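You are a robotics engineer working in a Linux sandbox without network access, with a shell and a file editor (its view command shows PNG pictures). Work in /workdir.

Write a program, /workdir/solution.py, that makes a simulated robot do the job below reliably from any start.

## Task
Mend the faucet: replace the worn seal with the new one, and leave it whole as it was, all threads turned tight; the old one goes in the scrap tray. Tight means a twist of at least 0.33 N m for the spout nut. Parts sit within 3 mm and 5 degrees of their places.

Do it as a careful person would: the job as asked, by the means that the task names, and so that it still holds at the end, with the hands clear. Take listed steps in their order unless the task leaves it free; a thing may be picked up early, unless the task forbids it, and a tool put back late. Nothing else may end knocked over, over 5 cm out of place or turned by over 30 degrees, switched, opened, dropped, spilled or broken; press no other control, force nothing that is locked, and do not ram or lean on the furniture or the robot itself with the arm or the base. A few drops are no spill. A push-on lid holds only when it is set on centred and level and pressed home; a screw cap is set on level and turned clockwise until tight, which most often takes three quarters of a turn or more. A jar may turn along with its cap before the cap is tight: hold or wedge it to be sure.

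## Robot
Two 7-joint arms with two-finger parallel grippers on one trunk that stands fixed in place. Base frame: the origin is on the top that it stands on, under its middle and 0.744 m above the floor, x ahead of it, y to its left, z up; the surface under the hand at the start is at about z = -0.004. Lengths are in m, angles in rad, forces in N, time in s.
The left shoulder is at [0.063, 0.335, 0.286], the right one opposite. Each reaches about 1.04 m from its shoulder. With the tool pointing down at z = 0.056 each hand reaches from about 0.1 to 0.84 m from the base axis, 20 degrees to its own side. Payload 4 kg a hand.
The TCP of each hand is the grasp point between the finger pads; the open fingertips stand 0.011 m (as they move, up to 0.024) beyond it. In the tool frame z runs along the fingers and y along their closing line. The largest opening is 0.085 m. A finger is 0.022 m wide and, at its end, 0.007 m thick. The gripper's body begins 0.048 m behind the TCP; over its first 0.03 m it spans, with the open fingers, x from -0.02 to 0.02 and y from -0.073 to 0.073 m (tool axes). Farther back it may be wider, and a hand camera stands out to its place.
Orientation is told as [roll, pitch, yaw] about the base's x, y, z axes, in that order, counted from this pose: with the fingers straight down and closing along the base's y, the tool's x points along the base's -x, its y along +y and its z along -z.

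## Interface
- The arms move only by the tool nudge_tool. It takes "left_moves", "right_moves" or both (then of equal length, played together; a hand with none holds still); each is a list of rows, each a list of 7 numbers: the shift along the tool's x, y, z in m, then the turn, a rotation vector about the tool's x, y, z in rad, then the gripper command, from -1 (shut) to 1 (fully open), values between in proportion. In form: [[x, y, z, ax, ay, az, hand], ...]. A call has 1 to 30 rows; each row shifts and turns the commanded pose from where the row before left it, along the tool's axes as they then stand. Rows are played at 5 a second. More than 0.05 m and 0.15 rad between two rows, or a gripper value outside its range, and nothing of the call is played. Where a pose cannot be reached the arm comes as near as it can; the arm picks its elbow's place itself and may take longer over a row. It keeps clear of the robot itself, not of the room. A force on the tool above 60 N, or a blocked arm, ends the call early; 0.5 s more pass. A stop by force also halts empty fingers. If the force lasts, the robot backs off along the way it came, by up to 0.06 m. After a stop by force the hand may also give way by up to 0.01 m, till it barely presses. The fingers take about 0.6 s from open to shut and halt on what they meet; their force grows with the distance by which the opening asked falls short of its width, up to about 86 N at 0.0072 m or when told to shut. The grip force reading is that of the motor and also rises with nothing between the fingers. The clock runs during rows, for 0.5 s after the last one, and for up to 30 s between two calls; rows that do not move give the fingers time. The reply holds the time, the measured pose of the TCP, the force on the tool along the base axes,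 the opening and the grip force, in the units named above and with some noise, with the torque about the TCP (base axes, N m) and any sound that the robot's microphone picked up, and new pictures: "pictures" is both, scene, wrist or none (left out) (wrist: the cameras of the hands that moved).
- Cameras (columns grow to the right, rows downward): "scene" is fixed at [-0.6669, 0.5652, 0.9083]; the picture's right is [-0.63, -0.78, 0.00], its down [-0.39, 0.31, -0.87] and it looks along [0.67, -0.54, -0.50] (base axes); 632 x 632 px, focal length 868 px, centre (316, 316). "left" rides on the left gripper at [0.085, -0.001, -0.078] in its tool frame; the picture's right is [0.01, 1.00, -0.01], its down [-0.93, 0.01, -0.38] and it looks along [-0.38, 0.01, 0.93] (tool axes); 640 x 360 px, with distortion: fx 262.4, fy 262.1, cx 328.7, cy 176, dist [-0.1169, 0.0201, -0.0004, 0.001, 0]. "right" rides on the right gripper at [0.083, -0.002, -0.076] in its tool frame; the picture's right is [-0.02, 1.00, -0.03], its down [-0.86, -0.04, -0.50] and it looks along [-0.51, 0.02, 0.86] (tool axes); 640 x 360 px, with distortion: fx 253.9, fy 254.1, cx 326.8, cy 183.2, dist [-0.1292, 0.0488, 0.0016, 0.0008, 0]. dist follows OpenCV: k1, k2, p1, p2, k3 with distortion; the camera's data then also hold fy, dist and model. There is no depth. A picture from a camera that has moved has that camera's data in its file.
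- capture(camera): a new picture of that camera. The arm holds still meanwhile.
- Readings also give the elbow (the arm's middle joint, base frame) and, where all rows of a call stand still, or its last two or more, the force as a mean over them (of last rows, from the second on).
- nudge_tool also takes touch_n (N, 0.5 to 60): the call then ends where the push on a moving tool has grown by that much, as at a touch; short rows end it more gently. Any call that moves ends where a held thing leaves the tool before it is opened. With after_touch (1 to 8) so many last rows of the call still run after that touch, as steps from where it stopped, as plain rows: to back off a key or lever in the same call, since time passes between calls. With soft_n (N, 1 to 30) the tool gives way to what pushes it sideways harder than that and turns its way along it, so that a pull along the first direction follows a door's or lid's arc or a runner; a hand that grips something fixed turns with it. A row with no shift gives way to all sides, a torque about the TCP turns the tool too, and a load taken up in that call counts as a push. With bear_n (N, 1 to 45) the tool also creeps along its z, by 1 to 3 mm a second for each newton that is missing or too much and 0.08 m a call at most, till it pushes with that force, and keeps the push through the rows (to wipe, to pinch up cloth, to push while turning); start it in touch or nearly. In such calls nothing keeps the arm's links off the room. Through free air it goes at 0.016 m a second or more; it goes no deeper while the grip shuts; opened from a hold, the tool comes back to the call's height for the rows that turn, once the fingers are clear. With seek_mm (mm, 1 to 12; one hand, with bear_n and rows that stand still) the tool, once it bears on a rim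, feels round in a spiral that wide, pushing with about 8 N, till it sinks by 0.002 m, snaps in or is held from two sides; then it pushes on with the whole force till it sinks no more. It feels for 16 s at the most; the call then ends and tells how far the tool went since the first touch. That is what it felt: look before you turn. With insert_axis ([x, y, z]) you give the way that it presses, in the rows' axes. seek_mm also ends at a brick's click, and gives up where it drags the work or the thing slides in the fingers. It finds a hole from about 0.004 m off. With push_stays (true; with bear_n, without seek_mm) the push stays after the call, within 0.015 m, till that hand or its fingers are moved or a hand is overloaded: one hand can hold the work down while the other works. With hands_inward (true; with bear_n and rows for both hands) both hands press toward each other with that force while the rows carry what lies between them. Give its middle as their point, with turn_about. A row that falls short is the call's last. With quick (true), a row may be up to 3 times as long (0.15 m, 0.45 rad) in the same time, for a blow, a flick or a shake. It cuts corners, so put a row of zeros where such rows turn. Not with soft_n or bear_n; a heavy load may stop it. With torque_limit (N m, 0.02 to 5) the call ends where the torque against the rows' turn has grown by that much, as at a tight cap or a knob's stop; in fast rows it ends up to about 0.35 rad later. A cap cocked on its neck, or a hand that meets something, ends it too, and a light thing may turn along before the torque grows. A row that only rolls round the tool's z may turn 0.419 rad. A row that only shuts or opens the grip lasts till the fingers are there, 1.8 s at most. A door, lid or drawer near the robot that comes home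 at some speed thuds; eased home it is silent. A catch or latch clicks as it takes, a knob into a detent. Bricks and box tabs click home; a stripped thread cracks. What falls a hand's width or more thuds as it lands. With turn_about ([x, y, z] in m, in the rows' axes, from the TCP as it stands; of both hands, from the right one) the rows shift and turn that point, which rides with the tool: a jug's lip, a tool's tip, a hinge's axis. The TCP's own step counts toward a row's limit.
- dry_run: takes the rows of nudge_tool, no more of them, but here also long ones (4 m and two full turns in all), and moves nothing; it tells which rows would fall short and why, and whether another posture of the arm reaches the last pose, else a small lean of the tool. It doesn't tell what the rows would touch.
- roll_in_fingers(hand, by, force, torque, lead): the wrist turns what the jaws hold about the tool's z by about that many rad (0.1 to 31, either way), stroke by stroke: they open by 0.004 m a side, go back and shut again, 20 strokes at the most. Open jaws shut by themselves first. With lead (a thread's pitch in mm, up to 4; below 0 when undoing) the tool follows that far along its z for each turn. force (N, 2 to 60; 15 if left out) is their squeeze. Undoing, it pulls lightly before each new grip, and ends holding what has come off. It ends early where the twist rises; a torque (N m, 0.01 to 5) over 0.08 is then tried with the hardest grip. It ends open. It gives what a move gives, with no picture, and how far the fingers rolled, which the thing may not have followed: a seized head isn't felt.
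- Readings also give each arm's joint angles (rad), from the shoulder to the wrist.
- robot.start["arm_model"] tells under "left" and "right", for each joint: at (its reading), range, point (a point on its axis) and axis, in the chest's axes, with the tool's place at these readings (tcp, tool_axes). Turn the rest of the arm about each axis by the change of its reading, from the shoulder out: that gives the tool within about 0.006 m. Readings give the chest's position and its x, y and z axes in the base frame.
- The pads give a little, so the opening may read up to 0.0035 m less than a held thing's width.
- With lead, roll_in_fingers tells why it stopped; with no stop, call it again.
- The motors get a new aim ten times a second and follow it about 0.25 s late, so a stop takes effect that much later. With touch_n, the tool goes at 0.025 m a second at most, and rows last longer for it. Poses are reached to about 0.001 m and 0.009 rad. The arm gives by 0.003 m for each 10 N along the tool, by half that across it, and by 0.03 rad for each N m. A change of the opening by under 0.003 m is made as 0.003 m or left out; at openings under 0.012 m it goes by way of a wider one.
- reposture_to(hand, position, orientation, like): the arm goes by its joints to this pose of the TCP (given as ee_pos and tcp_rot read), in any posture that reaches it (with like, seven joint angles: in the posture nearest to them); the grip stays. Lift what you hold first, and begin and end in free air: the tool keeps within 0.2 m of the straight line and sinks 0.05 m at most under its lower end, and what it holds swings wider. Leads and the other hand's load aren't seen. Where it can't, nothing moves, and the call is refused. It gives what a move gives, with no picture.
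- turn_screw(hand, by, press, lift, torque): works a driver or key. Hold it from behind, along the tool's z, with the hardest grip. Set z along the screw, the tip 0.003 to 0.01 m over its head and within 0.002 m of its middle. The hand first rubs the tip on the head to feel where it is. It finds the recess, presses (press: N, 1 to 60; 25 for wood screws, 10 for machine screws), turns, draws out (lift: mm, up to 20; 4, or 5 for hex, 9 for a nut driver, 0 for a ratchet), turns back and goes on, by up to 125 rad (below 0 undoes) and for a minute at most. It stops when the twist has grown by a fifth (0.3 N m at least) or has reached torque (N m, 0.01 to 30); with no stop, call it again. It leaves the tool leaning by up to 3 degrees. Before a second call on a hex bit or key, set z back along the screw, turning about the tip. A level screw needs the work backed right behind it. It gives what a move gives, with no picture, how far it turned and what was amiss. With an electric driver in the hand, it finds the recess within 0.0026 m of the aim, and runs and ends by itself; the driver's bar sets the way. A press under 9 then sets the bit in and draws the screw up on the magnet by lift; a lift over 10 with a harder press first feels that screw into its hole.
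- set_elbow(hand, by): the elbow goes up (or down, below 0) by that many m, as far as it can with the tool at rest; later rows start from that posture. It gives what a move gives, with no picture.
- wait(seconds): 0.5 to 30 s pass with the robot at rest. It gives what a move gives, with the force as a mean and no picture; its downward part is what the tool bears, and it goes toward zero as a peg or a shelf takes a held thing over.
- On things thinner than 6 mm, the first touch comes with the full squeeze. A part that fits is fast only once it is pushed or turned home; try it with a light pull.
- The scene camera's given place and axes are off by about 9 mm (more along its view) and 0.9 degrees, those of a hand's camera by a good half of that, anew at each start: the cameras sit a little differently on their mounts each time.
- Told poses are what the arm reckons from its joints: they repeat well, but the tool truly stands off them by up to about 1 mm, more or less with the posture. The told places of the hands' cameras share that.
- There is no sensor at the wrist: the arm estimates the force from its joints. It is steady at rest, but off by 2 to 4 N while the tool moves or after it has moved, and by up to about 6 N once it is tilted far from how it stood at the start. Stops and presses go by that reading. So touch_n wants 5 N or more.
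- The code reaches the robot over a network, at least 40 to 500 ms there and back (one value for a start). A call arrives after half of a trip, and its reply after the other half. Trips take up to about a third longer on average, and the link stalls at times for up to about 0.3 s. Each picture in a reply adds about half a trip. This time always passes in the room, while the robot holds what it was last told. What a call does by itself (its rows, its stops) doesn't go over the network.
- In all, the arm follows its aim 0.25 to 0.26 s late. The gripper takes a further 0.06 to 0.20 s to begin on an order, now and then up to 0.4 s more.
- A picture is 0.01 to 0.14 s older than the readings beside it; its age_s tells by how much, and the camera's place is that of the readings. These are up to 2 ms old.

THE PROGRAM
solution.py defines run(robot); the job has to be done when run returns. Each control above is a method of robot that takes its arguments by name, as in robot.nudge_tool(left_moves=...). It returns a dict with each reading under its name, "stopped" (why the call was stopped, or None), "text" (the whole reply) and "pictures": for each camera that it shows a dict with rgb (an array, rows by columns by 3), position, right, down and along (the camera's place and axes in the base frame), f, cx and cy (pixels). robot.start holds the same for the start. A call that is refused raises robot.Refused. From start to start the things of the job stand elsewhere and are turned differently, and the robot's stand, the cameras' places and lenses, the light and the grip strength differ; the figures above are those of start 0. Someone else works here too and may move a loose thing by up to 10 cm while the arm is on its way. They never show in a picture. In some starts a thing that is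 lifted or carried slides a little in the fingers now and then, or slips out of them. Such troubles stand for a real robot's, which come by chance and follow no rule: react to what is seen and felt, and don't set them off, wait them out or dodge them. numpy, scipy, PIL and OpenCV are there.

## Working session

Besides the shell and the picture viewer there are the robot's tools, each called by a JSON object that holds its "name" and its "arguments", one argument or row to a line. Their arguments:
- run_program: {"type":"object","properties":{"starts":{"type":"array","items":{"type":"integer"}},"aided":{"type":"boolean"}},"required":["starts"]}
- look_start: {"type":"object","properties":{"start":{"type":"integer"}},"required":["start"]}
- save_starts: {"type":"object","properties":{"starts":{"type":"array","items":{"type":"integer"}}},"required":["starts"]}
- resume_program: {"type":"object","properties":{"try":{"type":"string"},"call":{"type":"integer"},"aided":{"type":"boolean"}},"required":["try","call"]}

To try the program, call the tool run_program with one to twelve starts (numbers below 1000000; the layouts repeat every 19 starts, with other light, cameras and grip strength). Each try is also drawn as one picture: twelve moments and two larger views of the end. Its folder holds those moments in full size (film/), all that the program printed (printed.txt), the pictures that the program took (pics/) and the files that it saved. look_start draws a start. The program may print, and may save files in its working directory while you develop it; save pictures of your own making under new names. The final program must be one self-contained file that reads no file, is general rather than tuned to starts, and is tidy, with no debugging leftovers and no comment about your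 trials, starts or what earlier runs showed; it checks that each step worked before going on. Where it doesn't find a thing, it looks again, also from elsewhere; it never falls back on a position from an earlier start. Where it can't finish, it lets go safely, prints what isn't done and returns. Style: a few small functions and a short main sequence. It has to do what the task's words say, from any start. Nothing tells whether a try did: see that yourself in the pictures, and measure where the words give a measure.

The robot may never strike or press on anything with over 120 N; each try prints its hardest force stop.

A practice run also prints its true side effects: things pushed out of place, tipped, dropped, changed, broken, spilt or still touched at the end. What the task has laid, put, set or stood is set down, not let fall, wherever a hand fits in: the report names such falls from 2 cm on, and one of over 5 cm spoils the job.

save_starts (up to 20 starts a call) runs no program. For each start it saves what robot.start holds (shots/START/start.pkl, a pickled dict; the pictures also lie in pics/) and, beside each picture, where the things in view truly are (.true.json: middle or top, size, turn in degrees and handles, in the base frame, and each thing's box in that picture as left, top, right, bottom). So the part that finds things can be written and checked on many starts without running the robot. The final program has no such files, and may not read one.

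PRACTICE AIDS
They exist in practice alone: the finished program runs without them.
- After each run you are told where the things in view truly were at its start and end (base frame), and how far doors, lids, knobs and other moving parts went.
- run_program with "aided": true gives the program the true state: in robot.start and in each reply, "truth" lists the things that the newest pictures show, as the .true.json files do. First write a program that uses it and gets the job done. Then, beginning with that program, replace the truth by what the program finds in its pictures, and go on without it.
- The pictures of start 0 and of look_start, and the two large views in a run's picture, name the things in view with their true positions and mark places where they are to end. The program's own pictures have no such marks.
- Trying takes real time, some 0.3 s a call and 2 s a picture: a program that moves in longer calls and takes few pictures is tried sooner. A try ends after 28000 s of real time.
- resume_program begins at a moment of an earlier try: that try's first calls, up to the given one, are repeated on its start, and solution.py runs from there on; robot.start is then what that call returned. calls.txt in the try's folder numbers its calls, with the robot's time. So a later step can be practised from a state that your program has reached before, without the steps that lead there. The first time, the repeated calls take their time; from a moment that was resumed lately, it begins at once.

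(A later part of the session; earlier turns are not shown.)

```bash
cd /workdir && cat src/p4_room.py src/p5_parts.py
```

```text
# ---------------------------------------------------------------- free space

def bench_colour(views):
    """The commonest warm colour in one camera's pictures of the bench."""
    rgb = np.concatenate([v.sample(level_grid(0.7 * BENCH, 0.3, 0.006), blur(v.rgb, 1.5)).reshape(-1, 3) for v in views])
    rgb = rgb[np.isfinite(rgb[:, 0])]
    tints = tint(rgb)
    counts, reds, blues = np.histogram2d(*tints[tints @ [1, -1] > 0.12].T, bins=120, range=[[-0.6, 0.6], [-0.9, 0.3]])
    i, j = peak(blur(counts, 2))
    rgb = rgb[np.linalg.norm(tints - [reds[i], blues[j]], axis=1) < 0.06]
    return np.median(rgb / (rgb[:, 1:2] + 1), axis=0) * (np.median(rgb[:, 1]) + 1)


def bare_bench(view):
    """1 where the picture shows a wide, smooth stretch of the bench's colour."""
    smooth = blur(view.rgb, 1.2)
    light = np.log((smooth[..., 1] + 8) / (view.hand.bench[1] + 8))
    alike = (np.linalg.norm(tint(smooth) - tint(view.hand.bench), axis=-1) < 0.1) & (np.abs(light + 0.1) < 0.7)
    even = cv2.morphologyEx(light, cv2.MORPH_GRADIENT, disc(2)) < 0.2
    _, labels, stats, _ = cv2.connectedComponentsWithStats(cv2.erode((alike & even).astype(np.uint8), disc(1.5)))
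    return ((labels > 0) & (stats[labels, cv2.CC_STAT_AREA] > 5000)).astype(np.float32)


class Room:
    """What is in the way: the bulk that no line of sight to the bench has cut through, and known things as balls."""

    def __init__(self, views):
        self.cells = np.stack(np.mgrid[-0.3:1.0:CELL, -0.9:0.9:CELL, 0:0.305:CELL], -1)
        self.bulk = np.ones(self.cells.shape[:3], bool)
        self.balls = {}
        floors = []
        for view in views:
            bare = view.sample(self.cells.reshape(len(self.cells), -1, 3), bare_bench(view)).reshape(self.bulk.shape)
            self.bulk &= ~(bare > 0.9)
            floors.append(bare[..., 0])
        for level in range(1, self.bulk.shape[2]):
            below = self.bulk[..., level - 1]
            self.bulk[..., level] &= below if level % 2 else ndimage.binary_dilation(below)
        agreed = (np.array(floors) > 0.9).sum(0) >= np.maximum(3, 0.4 * np.isfinite(floors).sum(0))
        self.bare = ndimage.distance_transform_edt(agreed) * CELL
        self.mark(self.bulk, True)

    def mark(self, cells, solid):
        self.bulk[cells] = solid
        self.space = (ndimage.distance_transform_edt(~self.bulk) - ndimage.distance_transform_edt(self.bulk)) * CELL

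    def clear_above(self, place, radius):
        self.mark((apart(self.cells, place) < radius) & (self.cells[..., 2] > place[2]), False)

    def gaps(self, points, ignoring=()):
        """How much room there is round each point."""
        flat = points.reshape(-1, 3)
        room = ndimage.map_coordinates(self.space, ((flat - self.cells[0, 0, 0]) / CELL).T, order=1, mode='nearest')
        over = flat[:, 2] - self.cells[0, 0, -1, 2]
        room = np.where(over > 0, np.hypot(room.clip(0), over), room)
        for name, (centres, radii) in self.balls.items():
            if name not in ignoring:
                room = np.minimum(room, (cdist(flat, centres) - radii).min(1))
        return room.reshape(points.shape[:-1])


# ---------------------------------------------------------------- finding loose things

def rim(radius, height):
    """Points of a level circle, each with its normal."""
    return [(radius * heading(a) + height * UP, heading(a)) for a in np.arange(24) * 15 * DEG]


def outline(part):
    """The edges by which a part is known from above, counted from the middle of its underside."""
    edges = [rim(radius, part.height) for radius in part.rims]
    if part is LEVER:
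        (near, low), (far, high), half = HANDLE
        for side in 1, -1:
            edges.append([(p, (0, side, 0)) for p in np.linspace((near, side * half, low - part.seat), (far, side * half, high - part.seat), 24)])
    return np.array(edges)


def outline_likeness(view, part, scale, places, yaw, width):
    """How clearly the picture shows all edges of a part, and its colour, at each of some places."""
    points, normals = np.moveaxis(outline(part).reshape(-1, 2, 3) @ (attitude(yaw, part.lean) @ DOWN).T, 1, 0)
    points = places[:, None] + scale * points
    logs = np.log(view.rgb + 20)
    across, along = (np.linalg.norm(view.sample(points + width * way, logs) - view.sample(points - width * way, logs), axis=-1)
                     for way in (normals, np.cross(normals, UP)))
    edges = np.nan_to_num(np.sqrt(across) - np.sqrt(along)).reshape(len(places), -1, 24).mean(2)
    face = places[:, None] + scale * np.array(rim(np.mean(part.rims), part.height))[:, 0]
    blue = np.median(np.nan_to_num(tint(view.sample(face))[..., 1]), axis=1)
    return edges.clip(0).prod(1) ** (1 / edges.shape[1]) * (part.blue[0] < blue) * (blue < part.blue[1])


def match(view, part, scale, places, yaws):
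    """The likeness, place and yaw of the best match among some places and yaws, refined."""
    for width in 0.002, 0.001, 0.001:
        scores = np.array([outline_likeness(view, part, scale, places, yaw, width) for yaw in yaws])
        i, j = peak(scores)
        place, yaw = places[j], yaws[i]
        places = level_grid(place, 1.5 * width, width / 5).reshape(-1, 3)
        yaws = yaw + np.arange(-4, 5) * width * 10 if part.lean else [yaw]
    return scores.max(), place, yaw


def red_rectangles(view):
    """Middles and long directions of the tray-sized red patches in a picture."""
    grid = level_grid(BENCH + 0.015 * UP, 0.66, 0.003)
    red, blue = np.moveaxis(tint(view.sample(grid)), -1, 0)
    mask = cv2.morphologyEx((red > 0.5).astype(np.uint8), cv2.MORPH_CLOSE, disc(2))
    for contour in cv2.findContours(mask, cv2.RETR_EXTERNAL, cv2.CHAIN_APPROX_SIMPLE)[0]:
        (column, row), sides, angle = cv2.minAreaRect(contour)
        short, long = 0.003 * np.sort(sides)
        if 0.06 < short < 0.115 and 0.08 < long < 0.14 and cv2.contourArea(cv2.convexHull(contour)) > 0.84 * np.prod(sides):
            yield grid[round(row), round(column)], (90 * (sides[0] > sides[1]) - angle) * DEG


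def blue_rings(views):
    """Places where most pictures agree on a blue ring on the bench, best first."""
    grid = level_grid(BENCH + 0.004 * UP, 0.66, 0.002)
    kernel = disc(13, 9) / disc(13, 9).sum() - disc(5) / disc(5).sum() - disc(20, 17) / disc(20, 17).sum()
    masks = ((tint(view.sample(grid)) @ [-1, 1] > 0.45).astype(np.float32) for view in views)
    votes = sum(cv2.dilate(cv2.filter2D(mask, -1, kernel).clip(0) ** 2, disc(3)) for mask in masks)
    return best_places(grid, blur(votes, 2))
```

```bash
cd /workdir && cat src/p6_job.py
```

```text
# ---------------------------------------------------------------- getting to know the site

class Site:
    """What is known of the bench and the faucet, and which hand does what."""

    def __init__(self, robot):
        readings = dict(robot.start)
        self.hand, self.helper = self.hands = [Hand(robot, name, readings) for name in ('right', 'left')]
        self.views = [View(hand, robot.start['pictures'][hand.name]) for hand in self.hands]
        self.places = {}
        self.yaws = {}
        self.room = self.foot = self.scale = None

    def on_axis(self, height):
        return self.foot + self.scale * height * UP

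    def margin(self, hand, p, R, ignoring=()):
        """How far a hand keeps from things and from its joints' ends at one or many places."""
        ease = np.minimum(hand.ease(p, R), hand.ease(p + 0.14 * UP, R))
        gap = (self.room.gaps(p[..., None, :] + HAND_BALLS[:, :3] @ R.T, ignoring) - HAND_BALLS[:, 3]).min(-1)
        return np.minimum(gap, np.where(ease > 0, 0.15 * ease, ease - 1)) + 0.005 * ease

    def roomiest(self, hand, poses, ignoring=()):
        return max(poses, key=lambda pose: self.margin(hand, *pose, ignoring))

    def access(self, hand, part, places):
        """The margin of the best grasp of a part at one or many places."""
        return np.max([self.margin(hand, *grasp(part, places, yaw, part.lean), [part.name]) for yaw in YAWS], axis=0)

    def free_spot(self, radius, *uses):
        """A bare place on the bench, near the faucet, where each of some hands can hold its part."""
        bare = self.room.bare > radius
        spots = self.room.cells[bare, 0] + self.foot[2] * UP
        if not len(spots):
            raise Trouble('no bare place was found on the bench')
        margins = [self.room.bare[bare] - radius, self.room.gaps(spots) - radius, *(self.access(*use, spots) for use in uses)]
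        return spots[(np.min(margins, axis=0).clip(max=0.035) - 0.04 * apart(spots, self.foot)).argmax()]


def grasp(part, underside, yaw, lean=0.0):
    """The hand's pose when it holds a part there."""
    R = attitude(yaw, part.pitch + lean)
    return underside - R @ part.hold, R


def survey(site):
    """Pictures of the bench from both hands."""
    for hand in site.hands:
        hand.jaws(0.02)
        hand.unwind()
        site.views.append(hand.look())
    for hand in site.hands:
        for x, y, z in (0.55, 0.22, 0.42), (0.24, 0.12, 0.45):
            hand.travel(np.array([x, y * hand.side, z]), attitude(-hand.side * 90 * DEG), None)
            site.views.append(hand.look())
        hand.travel(*hand.aside, None)
        hand.bench = bench_colour([view for view in site.views if view.hand is hand])


def circle(hand, dot):
    """Close pictures of the faucet's top from all round."""
    stances = [(0, (0.05, -0.07, 0.09)), (25, (0, 0.05, 0.14)), (-25, (0.03, 0, 0.1)), (0, (0.03, 0.08, 0.08)), (25, (0, 0, 0.09)), (0, (0.01, 0, 0.06))]
    views = []
    for k, turn in enumerate(np.linspace(-130, 130, 6) * DEG):
        for pitch, offset in stances[k:] + stances[:k]:
            R = attitude(bearing(hand.shoulder - dot) - hand.side * turn, pitch * DEG)
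            if hand.ease(dot - R @ offset, R) > 0.05:
                hand.travel(dot - R @ offset, R, None if views else HIGH)
                views.append(hand.look())
                break
    return views


def find_faucet(site):
    """Finds the red dot on the faucet's axis and the ways that lever and spout point; the hand on the spout's side helps."""
    for dot in dot_candidates(site.views):
        dot, _ = calibrate(site.views, dot, 0.03)
        spout = rod_bearing(site.views, dot, TUBE)
        site.hand.travel(*site.hand.aside)
        site.helper, site.hand = sorted(site.hands, key=lambda hand: abs(wrap(bearing(hand.shoulder - dot) - spout)))
        close = circle(site.hand, dot)
        site.views += close
        dot, agreeing = calibrate(site.views, dot, 0.02)
        if sum(view in agreeing for view in close) >= 4:
            site.yaws = {LEVER: rod_bearing(site.views, dot, HANDLE), SPOUT: rod_bearing(site.views, dot, TUBE)}
            return dot
    raise Trouble('the faucet was not found')


def map_bench(site, dot):
    """Maps what stands on the bench and feels the bench's height, which tells the faucet's size."""
    hand = site.hand
    room = site.room = Room(site.views)
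    site.foot = at_height(dot, 0)
    for part, out in (LEVER, 0.04), (SPOUT, 0), (SPOUT, 0.06), (SPOUT, 0.12):
        room.clear_above(site.foot + out * heading(site.yaws[part]) + 0.045 * UP, 0.075)
    room.mark((np.abs((room.cells - site.foot) @ attitude(site.yaws[LEVER])) < SLAB).all(-1), True)
    room.balls['faucet'] = [site.foot + out * heading(site.yaws[SPOUT]) + z * UP for out, z in FAUCET_BALLS], 0.035
    room.balls['arms'] = [at_height(arm.shoulder, z) for arm in site.hands for z in np.arange(0, 0.4, 0.05)], 0.07
    spot = site.free_spot(0.04, (hand, RING))
    hand.travel(*site.roomiest(hand, [(spot + 0.055 * UP, attitude(yaw)) for yaw in YAWS]))
    site.foot[2] = hand.sink(0, step=0.002) - fingertip(hand.read('finger_gap'))
    site.scale = (dot[2] - site.foot[2]) / DOT_Z
    if abs(site.foot[2]) > 0.02:
        raise Trouble('the bench was not felt where it was seen')


# ---------------------------------------------------------------- handling parts

def straddle(site, hand, part, p, spare=0.02):
    """Lowers the open fingers round a part."""
    hand.jaws(site.scale * part.width + spare)
    hand.line(p + 0.025 * UP)
    hand.line(p + 0.008 * UP, 0.005, touch_n=10)
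    hand.sink(p[2], 10)


def grip(site, hand, part):
    """Closes on a part and checks that it is between the fingers."""
    width = site.scale * part.width
    gap = hand.jaws(width - part.squeeze)
    if hand.read('finger_force') < 1.5 or not part.pitch and abs(gap - width) > 0.004:
        raise Trouble(f'the {part.name} is not in the fingers')


def cradle(site, seal, detour):
    """Holds a seal so lightly that it stays round and slides on the column."""
    asked = gap = 0.933 * site.scale * seal.width
    for _ in range(5):
        miss = site.hand.jaws(asked) - gap
        if abs(miss) < 0.0005:
            return
        asked -= 0.6 * miss
        site.hand.jaws(gap + detour)
    site.hand.jaws(asked)


def let_go(site, hand, part, rise):
    hand.jaws(site.scale * part.width + 0.012)
    hand.line(hand.p + rise * UP)


def over_faucet(site, hand, part):
    """Brings the hand over the faucet's stem; gives its place when the part is on its seat."""
    if part not in site.yaws:
        poses = [grasp(part, site.on_axis(part.seat), yaw) for yaw in YAWS]
        site.yaws[part] = angles(site.roomiest(hand, poses, ['faucet'])[1])[0]
    hand.travel(*grasp(part, site.on_axis(OVER_STEM + 0.035), site.yaws[part]))
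    return grasp(part, site.on_axis(part.seat), site.yaws[part])[0]


def lift_off(site, hand, part):
    """Draws a held part up over the stem."""
    top = grasp(part, site.on_axis(OVER_STEM), 0)[0][2]
    hand.line(hand.p + 0.024 * UP, 0.004)
    hand.line(at_height(hand.p, top + 0.005), 0.007)
    grip(site, hand, part)


def pull_off(site, hand, part):
    """Takes a pushed-on or loose part off the faucet."""
    straddle(site, hand, part, over_faucet(site, hand, part), 0.05 if part is SPOUT else 0.018)
    if part.pitch:
        cradle(site, part, 0.007)
    else:
        grip(site, hand, part)
    lift_off(site, hand, part)


def lay_aside(site, hand, part, *later):
    """Sets a held part down on a bare place of the bench; it is let go only once the bench bears it."""
    for _ in range(3):
        spot = site.free_spot(0.07 if part.lean else 0.04, (hand, part), *later) + np.sin(part.lean) * part.width / 2 * UP
        p, R = site.roomiest(hand, [grasp(part, spot, yaw, part.lean) for yaw in YAWS])
        hand.travel(p + 0.035 * UP, R)
        if 0.002 < hand.sink(p[2] - 0.007) < 0.018:
            let_go(site, hand, part, 0.06)
            hand.look()
            return note_place(site, part, spot, angles(R)[0])
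        site.room.bare[apart(site.room.cells[..., 0, :], spot) < 0.06] = 0
    raise Trouble(f'no place was found for the {part.name}')


def note_place(site, part, place, yaw):
    site.places[part.name] = place, yaw
    site.room.balls[part.name] = [place, place + (0.05 if part.lean else 0) * heading(yaw)], 0.03


def pick_up(site, hand, part):
    hand.jaws(0.085)
    for _ in range(4):
        place, yaw = site.places[part.name]
        p, R = site.roomiest(hand, [grasp(part, place, yaw, part.lean) for yaw in ([yaw] if part.lean else YAWS)], [part.name])
        hand.travel(p + 0.06 * UP, R)
        note_place(site, part, *locate(site, hand, part))
        shift = site.places[part.name][0] - place
        if np.linalg.norm(shift) < 0.008:
            break
    straddle(site, hand, part, p + shift)
    grip(site, hand, part)
    del site.room.balls[part.name]
    hand.line(hand.p + 0.04 * UP)


def lower_onto(site, hand, part, proud=0.0):
    """Lowers a held part down the faucet's axis until it rests that much over its seat; feels for the way where it catches."""
    p = over_faucet(site, hand, part)
    hand.line(p + (site.scale * (OVER_STEM - part.seat) + 0.01) * UP)
    hand.line(p + site.scale * (OVER_STEM - part.seat) * UP)
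    hand.look()
    for _ in range(3):
        if hand.sink(p[2] + proud - 0.005) < 0.009:
            return p
        hand.play([(hand.p, hand.R)] * 3, bear_n=10, seek_mm=5)
        hand.p, hand.R = hand.measured()
    raise Trouble(f'the {part.name} does not go down')


def put_on(site, hand, part):
    lower_onto(site, hand, part)
    let_go(site, hand, part, 0.07)
    hand.look()


def press_on(site, part):
    hand = site.hand
    p = lower_onto(site, hand, part, 0.001)
    hand.sink(p[2] - 0.035, 46, 0.0015)
    let_go(site, hand, part, 0.06)
    hand.look()


# ---------------------------------------------------------------- the nut

def full_stroke(site):
    """The yaws between which the hand can turn over the faucet."""
    return bearing(site.foot - site.hand.shoulder) + np.array([42, 318]) * DEG


def short_stroke(site):
    """The yaws between which the hand's camera stays away from the spout."""
    first, last = full_stroke(site)
    over = first + (site.yaws[SPOUT] + np.pi - first + 42 * DEG) % (2 * np.pi) - 42 * DEG
    return max((first, over - 65 * DEG), (over + 65 * DEG, last), key=np.diff)


def turn_nut(hand, angle):
    if stop := hand.play(hand.helix(angle, hand.p - angle * LEAD * UP)):
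        raise Trouble(stop)


def new_grip(site, angle, rise):
    """Lets go of the nut, which has risen that far from its seat, and takes it again with the hand turned."""
    hand = site.hand
    hand.jaws(site.scale * NUT.width + 0.011)
    hand.fly(hand.helix(angle, grasp(NUT, site.on_axis(NUT.seat) + rise * UP, 0)[0]))
    grip(site, hand, NUT)


def comes_along(hand):
    """Tugs lightly at what is held."""
    start, before = hand.p, hand.measured()[0]
    hand.play(hand.straight(start + 0.005 * UP, 0.003))
    free = hand.measured()[0][2] - before[2] > 0.003
    if not free:
        hand.play([(start, hand.R)])
    return free


def unscrew(site):
    """Turns the nut off; gives the number of strokes."""
    hand = site.hand
    site.yaws[NUT], last = full_stroke(site)
    stroke = last - site.yaws[NUT]
    straddle(site, hand, NUT, over_faucet(site, hand, NUT), 0.012)
    grip(site, hand, NUT)
    for count in range(1, 20):
        turn_nut(hand, -stroke)
        if comes_along(hand):
            lift_off(site, hand, NUT)
            return count
        new_grip(site, stroke, count * stroke * LEAD)
    raise Trouble('the spout nut does not come off')


def screw_on(site, strokes):
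    """Sets the nut on its thread and runs it down until it is nearly home."""
    hand = site.hand
    first, site.yaws[NUT] = full_stroke(site)
    stroke = site.yaws[NUT] - first
    lower_onto(site, hand, NUT, 0.0095)
    hand.play([(hand.p - 0.001 * UP, hand.R)])
    for left in range(strokes - 1, 1, -1):
        turn_nut(hand, stroke)
        new_grip(site, -stroke if left > 2 else first - short_stroke(site)[1], left * stroke * LEAD)


def steady_spout(site):
    """The helping hand keeps the spout pointing as it did, since the nut drags it along."""
    helper, yaw = site.helper, site.yaws[SPOUT]
    p = site.on_axis(0.146) + site.scale * 0.125 * heading(yaw)
    p, R = site.roomiest(helper, [(p, attitude(yaw + np.pi, pitch * DEG, roll * DEG)) for pitch in (-20, -30) for roll in (0, -15, 15)], ['faucet'])
    helper.jaws(0.06)
    helper.travel(p + 0.045 * UP, R)
    straddle(site, helper, SPOUT, p, 0.04)
    helper.jaws(site.scale * SPOUT.width + 0.001)


def tighten(site):
    hand = site.hand
    left = stroke = np.ptp(short_stroke(site))
    torque = 0
    for _ in range(150):
        angle = 0.25 if torque < 0.2 else 0.08
        if angle > left:
            new_grip(site, left - stroke, 0.001)
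            left = stroke
        turn_nut(hand, angle)
        left -= angle
        torque = hand.read('ft_torque')[2]
        if torque > 0.65:
            let_go(site, hand, NUT, 0.07)
            let_go(site, site.helper, SPOUT, 0.05)
            site.helper.travel(*site.helper.aside)
            return
    raise Trouble('the spout nut does not get tight')


# ---------------------------------------------------------------- the job

def scrap(site):
    """Lays the worn seal in the tray."""
    hand = site.hand
    tray = find_tray(site)
    site.room.clear_above(tray + 0.025 * UP, 0.055)
    poses = [grasp(WORN_SEAL, tray + (0.003 + 0.027 * np.sin(lean)) * UP, yaw, lean) for yaw in YAWS for lean in (12 * DEG, 24 * DEG)]
    p, R = site.roomiest(hand, poses)
    hand.travel(p + 0.12 * UP, R)
    hand.look()
    p = p + find_tray(site) - tray
    hand.line(p + 0.12 * UP)
    hand.line(p + 0.04 * UP)
    hand.sink(p[2] - 0.004)
    let_go(site, hand, WORN_SEAL, 0.06)
    hand.look()


def lay_out_seal(site):
    """Moves the new seal into the open unless the tilted hand can get at it, and keeps that hand's room free."""
    place, _ = site.places[NEW_SEAL.name]
    site.room.clear_above(place - 0.02 * UP, 0.04)
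    hand, seal = max(((hand, seal) for hand in site.hands for seal in SEAL_HOLDS), key=lambda use: site.access(*use, place))
    if site.access(site.hand, NEW_SEAL, place) < min(0.004, site.access(hand, seal, place)):
        site.hand.travel(*site.hand.aside)
        pick_up(site, hand, seal)
        lay_aside(site, hand, seal, (site.hand, NEW_SEAL))
        hand.travel(*hand.aside)
    p, R = site.roomiest(site.hand, [grasp(NEW_SEAL, site.places[NEW_SEAL.name][0], yaw) for yaw in YAWS], [NEW_SEAL.name])
    site.room.balls[NEW_SEAL.name] = p + HAND_BALLS[:, :3] @ R.T, HAND_BALLS[:, 3]


def slip_on(site):
    """Slides the new seal down the column."""
    hand = site.hand
    site.yaws[NEW_SEAL] = site.yaws[WORN_SEAL]
    p = over_faucet(site, hand, NEW_SEAL)
    hand.line(p + site.scale * (OVER_STEM - NEW_SEAL.seat) * UP)
    hand.look()
    hand.line(p + site.scale * 0.112 * UP)
    cradle(site, NEW_SEAL, -0.006)
    hand.look()
    hand.line(p + site.scale * 0.095 * UP)
    hand.sink(p[2], 7, 0.004)
    hand.look()
    let_go(site, hand, NEW_SEAL, 0.07)
    hand.look()
    hand.line(hand.p + 0.09 * UP)


def mend(site):
    survey(site)
    map_bench(site, find_faucet(site))
    hand, helper = site.hand, site.helper
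    note_place(site, NEW_SEAL, *locate(site, hand, NEW_SEAL))
    lay_out_seal(site)
    for part in LEVER, DOME:
        pull_off(site, hand, part)
        lay_aside(site, hand, part)
    strokes = unscrew(site)
    lay_aside(site, hand, NUT)
    pull_off(site, hand, RING)
    lay_aside(site, hand, RING)
    hand.travel(*hand.aside)
    pull_off(site, helper, SPOUT)
    helper.look()
    helper.travel(*helper.aside)
    pull_off(site, hand, WORN_SEAL)
    hand.look()
    scrap(site)
    pick_up(site, hand, NEW_SEAL)
    slip_on(site)
    hand.travel(*hand.aside)
    put_on(site, helper, SPOUT)
    helper.travel(*helper.aside)
    pick_up(site, hand, RING)
    put_on(site, hand, RING)
    pick_up(site, hand, NUT)
    screw_on(site, strokes)
    steady_spout(site)
    tighten(site)
    for part in DOME, LEVER:
        pick_up(site, hand, part)
        press_on(site, part)
    hand.travel(*hand.aside)


def run(robot):
    site = Site(robot)
    try:
        mend(site)
    except Trouble as trouble:
        print('Not done:', trouble)
```

```bash
cd /workdir && cat dev/cheat.py dev/dbg.py dev/build.sh dev/ed.py dev/lg.sh
```

```text
def locate(site, hand, part):
    hand.look()
    t = SPY.T[part.name]; c = np.array(t['centre'])
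    if part is LEVER:
        place, yaw = site.places[part.name]
        new = (t['yaw'] + 90) * DEG
        found = at_height(c - 0.042 * site.scale * heading(new), place[2])
        return (found, new) if apart(found, place) > 0.005 else (place, yaw)
    return at_height(c, site.foot[2]), 0
def find_tray(site):
    return at_height(SPY.T['scrap tray']['centre'], site.foot[2])


# ================= development wrapper =================
import pickle, inspect, traceback, time
np.set_printoptions(precision=3, suppress=True, linewidth=200)
def f1(v, k=1, n=1): return '[' + ' '.join(f'{x*k:.{n}f}' for x in v) + ']'
class Spy:
    def __init__(s, robot):
        s.robot, s.start, s.Refused = robot, robot.start, robot.Refused
        s.out = open('log.txt', 'w'); s.n = 0; s.T = {}; s.pics = []; s.calls = []; s.last = robot.start; s.site = None
        s.truth(robot.start); s.T0 = dict(s.T)
        for h in 'right', 'left':
            if h in (robot.start.get('pictures') or {}): s.keep(h, robot.start, 'start')
    def log(s, *a): print(*a, file=s.out, flush=True)
    def pose(s, h): return np.array(s.last[h + '_ee_pos']), attitude(*np.array(s.last[h + '_tcp_rot'])[::-1])
    def keep(s, h, r, tag):
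        s.pics.append(dict(tag=tag, n=s.n, hand=h, pic=r['pictures'][h], pose=s.pose(h), gap=s.last[h + '_finger_gap'], truth=list(s.T.values())))
    def truth(s, r):
        for t in r.get('truth') or []:
            if 'centre' not in t or 'tile' in t['name']: continue
            o = s.T.get(t['name']); s.T[t['name']] = t
            c = np.array(t['centre'])
            if o is None or np.abs(c - o['centre']).max() > 0.0003 or t.get('tilt') != o.get('tilt') or t.get('yaw') != o.get('yaw'):
                h = min(('left', 'right'), key=lambda h: np.linalg.norm(s.pose(h)[0] - c)); p, R = s.pose(h)
                s.log('        *', t['name'], f1(c, 1e3, 0), 'yaw', t.get('yaw'), 'tilt', t.get('tilt'), *(('in', h[0], f1(R.T @ (c - p), 1e3)) if np.linalg.norm(c - p) < 0.07 else ()))
    def __getattr__(s, name):
        def call(**kw):
            fr = inspect.currentframe().f_back; names = []; part = ''
            while fr and fr.f_code.co_name not in ('run', 'mend'):
                names.append(fr.f_code.co_name)
                if hasattr(fr.f_locals.get('part'), 'name'): part = part or fr.f_locals['part'].name.split()[-1]
                fr = fr.f_back
            tag = '/'.join(n for n in names[::-1] if n not in ('play', 'fly', '<lambda>')) + (':' + part if part else '')
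            s.n += 1
            try: r = getattr(s.robot, name)(**kw)
            except Exception as e:
                s.log(s.n, tag, 'EXC', repr(e)); raise
            if name == 'capture':
                s.log(s.n, tag, 'pic', len(s.pics)); s.truth(r); s.keep(kw['camera'], r, tag) if kw['camera'] != 'scene' else 0; return r
            if name == 'dry_run': return r
            s.last = r
            h = kw.get('hand') or ('left' if 'left_moves' in kw else 'right')
            H = [x for x in s.site.hands if x.name == h][0]; p, R = s.pose(h)
            opts = {k: v for k, v in kw.items() if not k.endswith('_moves') and name == 'nudge_tool'}
            ex = {k: v for k, v in r.items() if not k.startswith(('left_', 'right_', 'chest', 'stopped', 'left joints', 'right joints')) and k not in ('t', 'text', 'pictures', 'truth', 'arm_model')}
            s.calls.append(dict(n=s.n, tag=tag, name=name, hand=h, kw=kw, reply={k: v for k, v in r.items() if k != 'pictures'}, belief=(H.p, H.R)))
            s.log(s.n, f"t={r['t']} {tag} {h[0]} p={f1(p,1e3)} a={f1(angles(R),1/DEG,0)} e={f1(p-H.p,1e3)} er={f1(Rotation.from_matrix(R@H.R.T).as_rotvec(),1e3,0)} F={f1(r[h+'_force'],1,0)} Tz={r[h+'_ft_torque'][2]:.2f} g={r[h+'_finger_gap']*1e3:.1f}/{H.opening*1e3:.1f} ff={r[h+'_finger_force']:.1f}",
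                  'q=' + f1(r[h + '_joint angles']) if 'travel' in tag else '', ('STOP ' + r['stopped'][:150]) if r['stopped'] else '', ex or '')
            s.truth(r)
            return r
        return call
    def verdict(s):
        T, T0 = s.T, s.T0
        if not T0: return
        out = []
        for n in 'faucet lever', 'trim dome', 'spout nut', 'slip ring', 'spout', 'new seal':
            o = T0.get('worn seal' if n == 'new seal' else n)
            if o is None or n not in T: continue
            d = np.array(T[n]['centre']) - o['centre']
            out.append(f"{n.split()[-1]} {np.linalg.norm(d)*1e3:.0f}" + (f"/{(T[n]['yaw']-o['yaw']+90)%180-90:.0f}d" if n in ('faucet lever', 'spout') else ''))
        print(f"t={s.last['t']}", *out)
_init = Site.__init__
def _spied(self, robot):
    SPY.site = self; _init(self, robot)
Site.__init__ = _spied
_roomiest = Site.roomiest
def _logged(self, hand, poses, *a, **k):
    p, R = _roomiest(self, hand, poses, *a, **k)
    SPY.log('   roomiest', f1(p, 1e3, 0), f1(angles(R), 1 / DEG, 0), 'margin %.3f ease %.2f' % (self.margin(hand, p, R, *a), hand.ease(p, R)))
    return p, R
Site.roomiest = _logged
_run = run
def run(robot):
    global SPY
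    SPY = Spy(robot)
    try: (globals().get('experiment') or _run)(SPY)
    except Exception: print(traceback.format_exc()[-900:])
    SPY.verdict()
    site = SPY.site
    state = dict(foot=site.foot, scale=site.scale, yaws={k.name: v for k, v in site.yaws.items()}, mounts={h.name: h.mount for h in site.hands}, bench={h.name: getattr(h, 'bench', None) for h in site.hands}, work=site.hand.name)
    SPY.log('state', state)
    pickle.dump(SPY.pics, open('views.pkl', 'wb')); pickle.dump(dict(calls=SPY.calls, state=state, T0=SPY.T0), open('calls.pkl', 'wb'))
#!/bin/bash
# usage: dev/build.sh [extra files]  -> solution.py with the logging wrapper
cd /workdir && cat src/p*.py dev/dbg.py "$@" > solution.py && python3 -m py_compile solution.py && wc -l solution.py
def sub(path, a, b, new):
    s = open(path).read()
    i = s.index(a); j = s.index(b, i) if b else len(s)
    open(path, 'w').write(s[:i] + new + s[j:])
def rep(path, old, new, n=1):
    s = open(path).read()
    assert old in s, old
    open(path, 'w').write(s.replace(old, new) if n == 0 else s.replace(old, new, n))
B, HD, VW, F, RM, FP, J = ('/workdir/src/' + n for n in ('p0_base.py', 'p1_hand.py', 'p2_view.py', 'p3_find.py', 'p4_room.py', 'p5_parts.py', 'p6_job.py'))
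#!/bin/bash
# lg.sh RUNDIR from to  : compact log between call numbers
awk -v a=$2 -v b=$3 '/^[0-9]+ /{n=$1} n>=a&&n<=b' /workdir/runs/$1/log.txt | grep -v tile | sed -E 's/ er=\[[^]]*\]//; s/ t=[0-9.]+//; s/STOP stopped in (row [0-9]+) \([a-z]+ hand\): the held thing[^{]*/LEFT \1 /; s/STOP stopped in (row [0-9]+) \([a-z]+ hand\): the force on the tool changed by as much as was asked.*(\{.*\})?$/TOUCH/; s/^ +\*/   */; s/\.0 / /g; s/ +$//' | awk '/^   \*/{printf " %s",$0;next}{printf "\n%s",$0}' | sed 's/  */ /g' | cut -c1-${4:-260}; echo
```

View /workdir/start0/pics/000_scene.png

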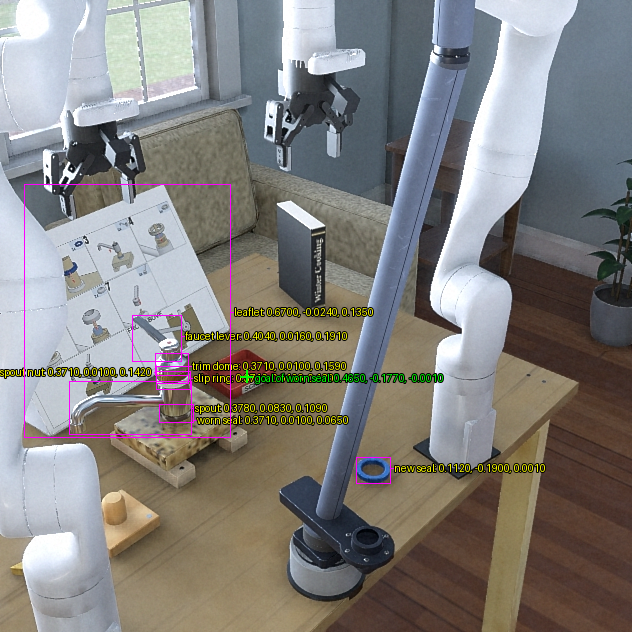

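```bash
cd /workdir && ls runs | tail -30; cat dev/ds.py dev/vw.py dev/t6.py dev/t7.py dev/events.py; du -sh runs; df -h . | tail -1
```

```text
016_start65
016_start66
016_start68
016_start69
016_start71
016_start72
016_start73
017_start0
018_start0
019_start0
020_start0
021_start0
022_start0
023_start0
024_start102
024_start105
024_start95
024_start96
025_start115
025_start116
025_start117
025_start118
025_start119
025_start120
025_start121
025_start126
025_start128
025_start129
025_start130
025_start132
import pickle, glob, types, sys, re
import numpy as np
np.set_printoptions(precision=3, suppress=True, linewidth=200)
for f in sorted(glob.glob('/workdir/src/p*.py')): exec(compile(open(f).read(), f, 'exec'))
def fake(name, pose=None, q=None):
    rd = {name + '_ee_pos': [0.3, 0, 0.4], name + '_tcp_rot': [0, 0, 0], name + '_joint angles': [0] * 7, name + '_finger_gap': 0.085}
    return Hand(None, name, rd)
def load(f):
    raw = pickle.load(open(f, 'rb'))
    H = {n: fake(n) for n in ('left', 'right')}
    V = []; T = {}
    for r in raw:
        h = H[r['hand']]
        h.readings[h.name + '_ee_pos'] = r['pose'][0]; h.readings[h.name + '_tcp_rot'] = angles(r['pose'][1])[::-1]
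        h.readings[h.name + '_finger_gap'] = r.get('gap', 0.085)
        v = View(h, r['pic']); v.tag = r['tag']; v.raw = r; v.pose = r['pose']; v.truth = {t['name']: t for t in r['truth'] or []}
        V.append(v)
        for t in r['truth'] or []: T.setdefault(t['name'] + ('' if 'centre' in t else ' top'), t)
    return V, T, H
def surveys(*pats):
    for f in sorted(sum((glob.glob(f'/workdir/runs/{p}*/views.pkl') for p in pats or ['01[56]']), [])):
        n = int(re.search(r'start(\d+)', f).group(1))
        if n != 72: yield (n, *load(f))
def mont(ims, nc, out):
    ims = [np.nan_to_num(i).clip(0, 255).astype(np.uint8) for i in ims]
    ims = [np.dstack([i] * 3) if i.ndim == 2 else i for i in ims]
    while len(ims) % nc: ims.append(ims[0] * 0)
    cv2.imwrite(out, np.vstack([np.hstack(ims[i:i + nc]) for i in range(0, len(ims), nc)])[..., ::-1])
def label(im, s):
    im = np.ascontiguousarray(np.nan_to_num(im).clip(0, 255).astype(np.uint8)); cv2.putText(im, str(s), (2, 11), 0, 0.4, (255, 255, 0)); return im
def facts(T):
    c = np.array(T['worn seal']['centre']); z0 = T['leaflet']['foot_top_z'][0]
    s = (T['faucet lever']['foot_top_z'][1] - z0) / 0.216
    return at_height(c, z0 + 0.2015 * s), z0, s

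def runs(*pats):
    """full runs: number, views, start truth, hands (calibrated), state"""
    for f in sorted(sum((glob.glob(f'/workdir/runs/{p}*/calls.pkl') for p in pats), [])):
        V, T, H = load(f.replace('calls.pkl', 'views.pkl')); st = pickle.load(open(f, 'rb'))['state']
        for n in H: H[n].mount = st['mounts'][n]; H[n].bench = st['bench'][n]
        yield int(re.search(r'start(\d+)', f).group(1)), V, T, H, st
# vw.py OUT views.pkl ncols scale [indices or tag prefixes]
import sys, pickle, cv2, numpy as np
out, f, nc, sc = sys.argv[1], sys.argv[2], int(sys.argv[3]), float(sys.argv[4])
V = pickle.load(open(f, 'rb'))
sel = sys.argv[5:]
ims = []
for i, v in enumerate(V):
    if sel and not any(s == str(i) or (not s.isdigit() and s in v['tag']) for s in sel): continue
    im = cv2.resize(v['pic']['rgb'][..., ::-1], None, fx=sc, fy=sc, interpolation=cv2.INTER_AREA if sc < 1 else cv2.INTER_CUBIC)
    cv2.putText(im, f"{i} {v['hand'][0]} {v['tag']}", (3, 12), 0, 0.4, (0, 255, 255))
    ims.append(im)
while len(ims) % nc: ims.append(ims[0] * 0)
cv2.imwrite(out, np.vstack([np.hstack(ims[i:i + nc]) for i in range(0, len(ims), nc)]))
exec(open('/workdir/dev/ds.py').read())
import time
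PARTS = dict(dome=DOME, nut=NUT, ring=RING, seal=NEW_SEAL, worn=WORN_SEAL, lever=LEVER)
res = {k: [] for k in PARTS}
only = sys.argv[1].split(',')
for n, V, T, H, st in runs(*sys.argv[2:]):
    for v in V:
        k = 'worn' if v.tag == 'scrap/look' else v.tag.split(':')[-1]
        if k not in only or not v.tag.startswith(('lay_aside', 'pick_up', 'scrap', 'lay_out')): continue
        part = PARTS[k]; t = v.truth[part.name]; s = st['scale']
        if not -0.02 < t['centre'][2] < 0.03: continue
        p = at_height(t['centre'], st['foot'][2] + (0.003 if k == 'worn' else 0.007 if k == 'lever' else 0)); yaw = (t['yaw'] + 90) * DEG
        if k == 'lever': p -= 0.039 * s * heading(yaw)
        t0 = time.time()
        g = level_grid(p + [0.0113, -0.02, 0], 0.13, 0.002).reshape(-1, 3); yaws = YAWS if part.lean else [0]
        sc, q, y = match(v, part, s, g[apart(g, p) < 0.012], yaws)
        fs, fq, _ = match(v, part, s, g[apart(g, p) > 0.012], yaws)
        what = min(v.truth.values(), key=lambda t: apart(np.array(t['centre']), fq))
        res[k].append(f"{n}:{sc:.2f}/{fs:.2f}" + (what['name'].split()[0][0] if apart(np.array(what['centre']), fq) < 0.01 else '') + f" {apart(q, p)*1e3:.1f}" + (f" {wrap(y - yaw)/DEG:.0f}d a{(q-p)@heading(yaw)*1e3:.1f}" if part.lean else ''))
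for k in only: print(k, ' | '.join(res[k]))
print(time.time() - t0)
exec(open('/workdir/dev/ds.py').read())
ims = []
for n, V, T, H, st in runs('024', '025'):
    for v in V:
        if v.tag != 'lay_aside/look:lever': continue
        t = v.truth[LEVER.name]; s = st['scale']; yaw = (t['yaw'] + 90) * DEG
        p = at_height(t['centre'], st['foot'][2] + 0.007) - 0.039 * s * heading(yaw)
        M = attitude(yaw, LEVER.lean) @ DOWN
        pts = np.array([(0, 0, 0.0235), (0.0122, 0, 0.0235), (-0.0122, 0, 0.0235), (0, 0.0122, 0.0235), (0.028, 0.007, 0.025), (0.078, 0.007, 0.0375), (0.078, -0.007, 0.0375), (0.082, 0, 0.041)])
        px = v.project(p + s * pts @ M.T); c = np.round(px[0]).astype(int) - [36, 50]
        im = cv2.resize(cv2.copyMakeBorder(v.rgb, 0, 200, 0, 0, 0)[c[1]:c[1] + 170, c[0]:c[0] + 72], None, fx=2.5, fy=2.5, interpolation=cv2.INTER_CUBIC).clip(0, 255).astype(np.uint8)
        for q in px: cv2.circle(im, tuple(int(round(x)) for x in (q - c + 0.5) * 2.5 - 0.5), 1, (0, 255, 0), -1)
        ims.append(label(im, n))
mont([ims[i] for i in (0, 1, 3, 4, 6, 8, 11)], 7, '/workdir/v/a.png')
# events.py RUNPREFIX : in-hand slides, slips and things moved by others
exec(open('/workdir/dev/ds.py').read())
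for f in sorted(sum((glob.glob(f'/workdir/runs/{p}*/calls.pkl') for p in sys.argv[1:]), [])):
    D = pickle.load(open(f, 'rb')); T = dict(D['T0']); held = {}; out = []
    for c in D['calls']:
        r = c['reply']
        P = {h: (np.array(r[h + '_ee_pos']), attitude(*np.array(r[h + '_tcp_rot'])[::-1])) for h in ('left', 'right')}
        if 'seek_mm' in c['kw']: out.append(f"{c['n']} seek")
        if r['stopped'] and 'left the tool' in r['stopped']: out.append(f"{c['n']} LEFT {c['tag'][-22:]}")
        for t in r.get('truth') or []:
            if 'centre' not in t or 'tile' in t['name']: continue
            n = t['name']; x = np.array(t['centre']); o = T.get(n, t); T[n] = t
            h = min(P, key=lambda h: np.linalg.norm(P[h][0] - x)); rel = P[h][1].T @ (x - P[h][0])
            yaw = (t['yaw'] - angles(P[h][1])[0] / DEG + 90) % 180 - 90
            if np.linalg.norm(rel) < 0.045 and r[h + '_finger_force'] > 1 and not any(k in c['tag'] for k in ('tighten', 'turn_nut', 'new_grip', 'comes')):
                if n in held and (np.linalg.norm(rel - held[n][0]) > 0.0024) and np.linalg.norm(x - o['centre']) > 0.001:
                    out.append(f"{c['n']} slid {n.split()[-1]} {np.round((rel - held[n][0]) * 1e3).astype(int)} yaw{yaw - held[n][1]:.0f} tilt{t['tilt']} {c['tag'].split('/')[-1].split(':')[0]}")
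                held[n] = rel, yaw
            else:
                if n not in held and np.linalg.norm(x - o['centre']) > 0.0045: out.append(f"{c['n']} MOVED {n} {np.round((x - o['centre']) * 1e3).astype(int)} yaw{t['yaw'] - o['yaw']:.0f} {c['tag'][-28:]} dist {np.linalg.norm(rel):.2f}")
                held.pop(n, None)
    print(f.split('/')[-2], ' | '.join(out))
929M	runs
/dev/vda        252G  2.5G   79G   3% /
```

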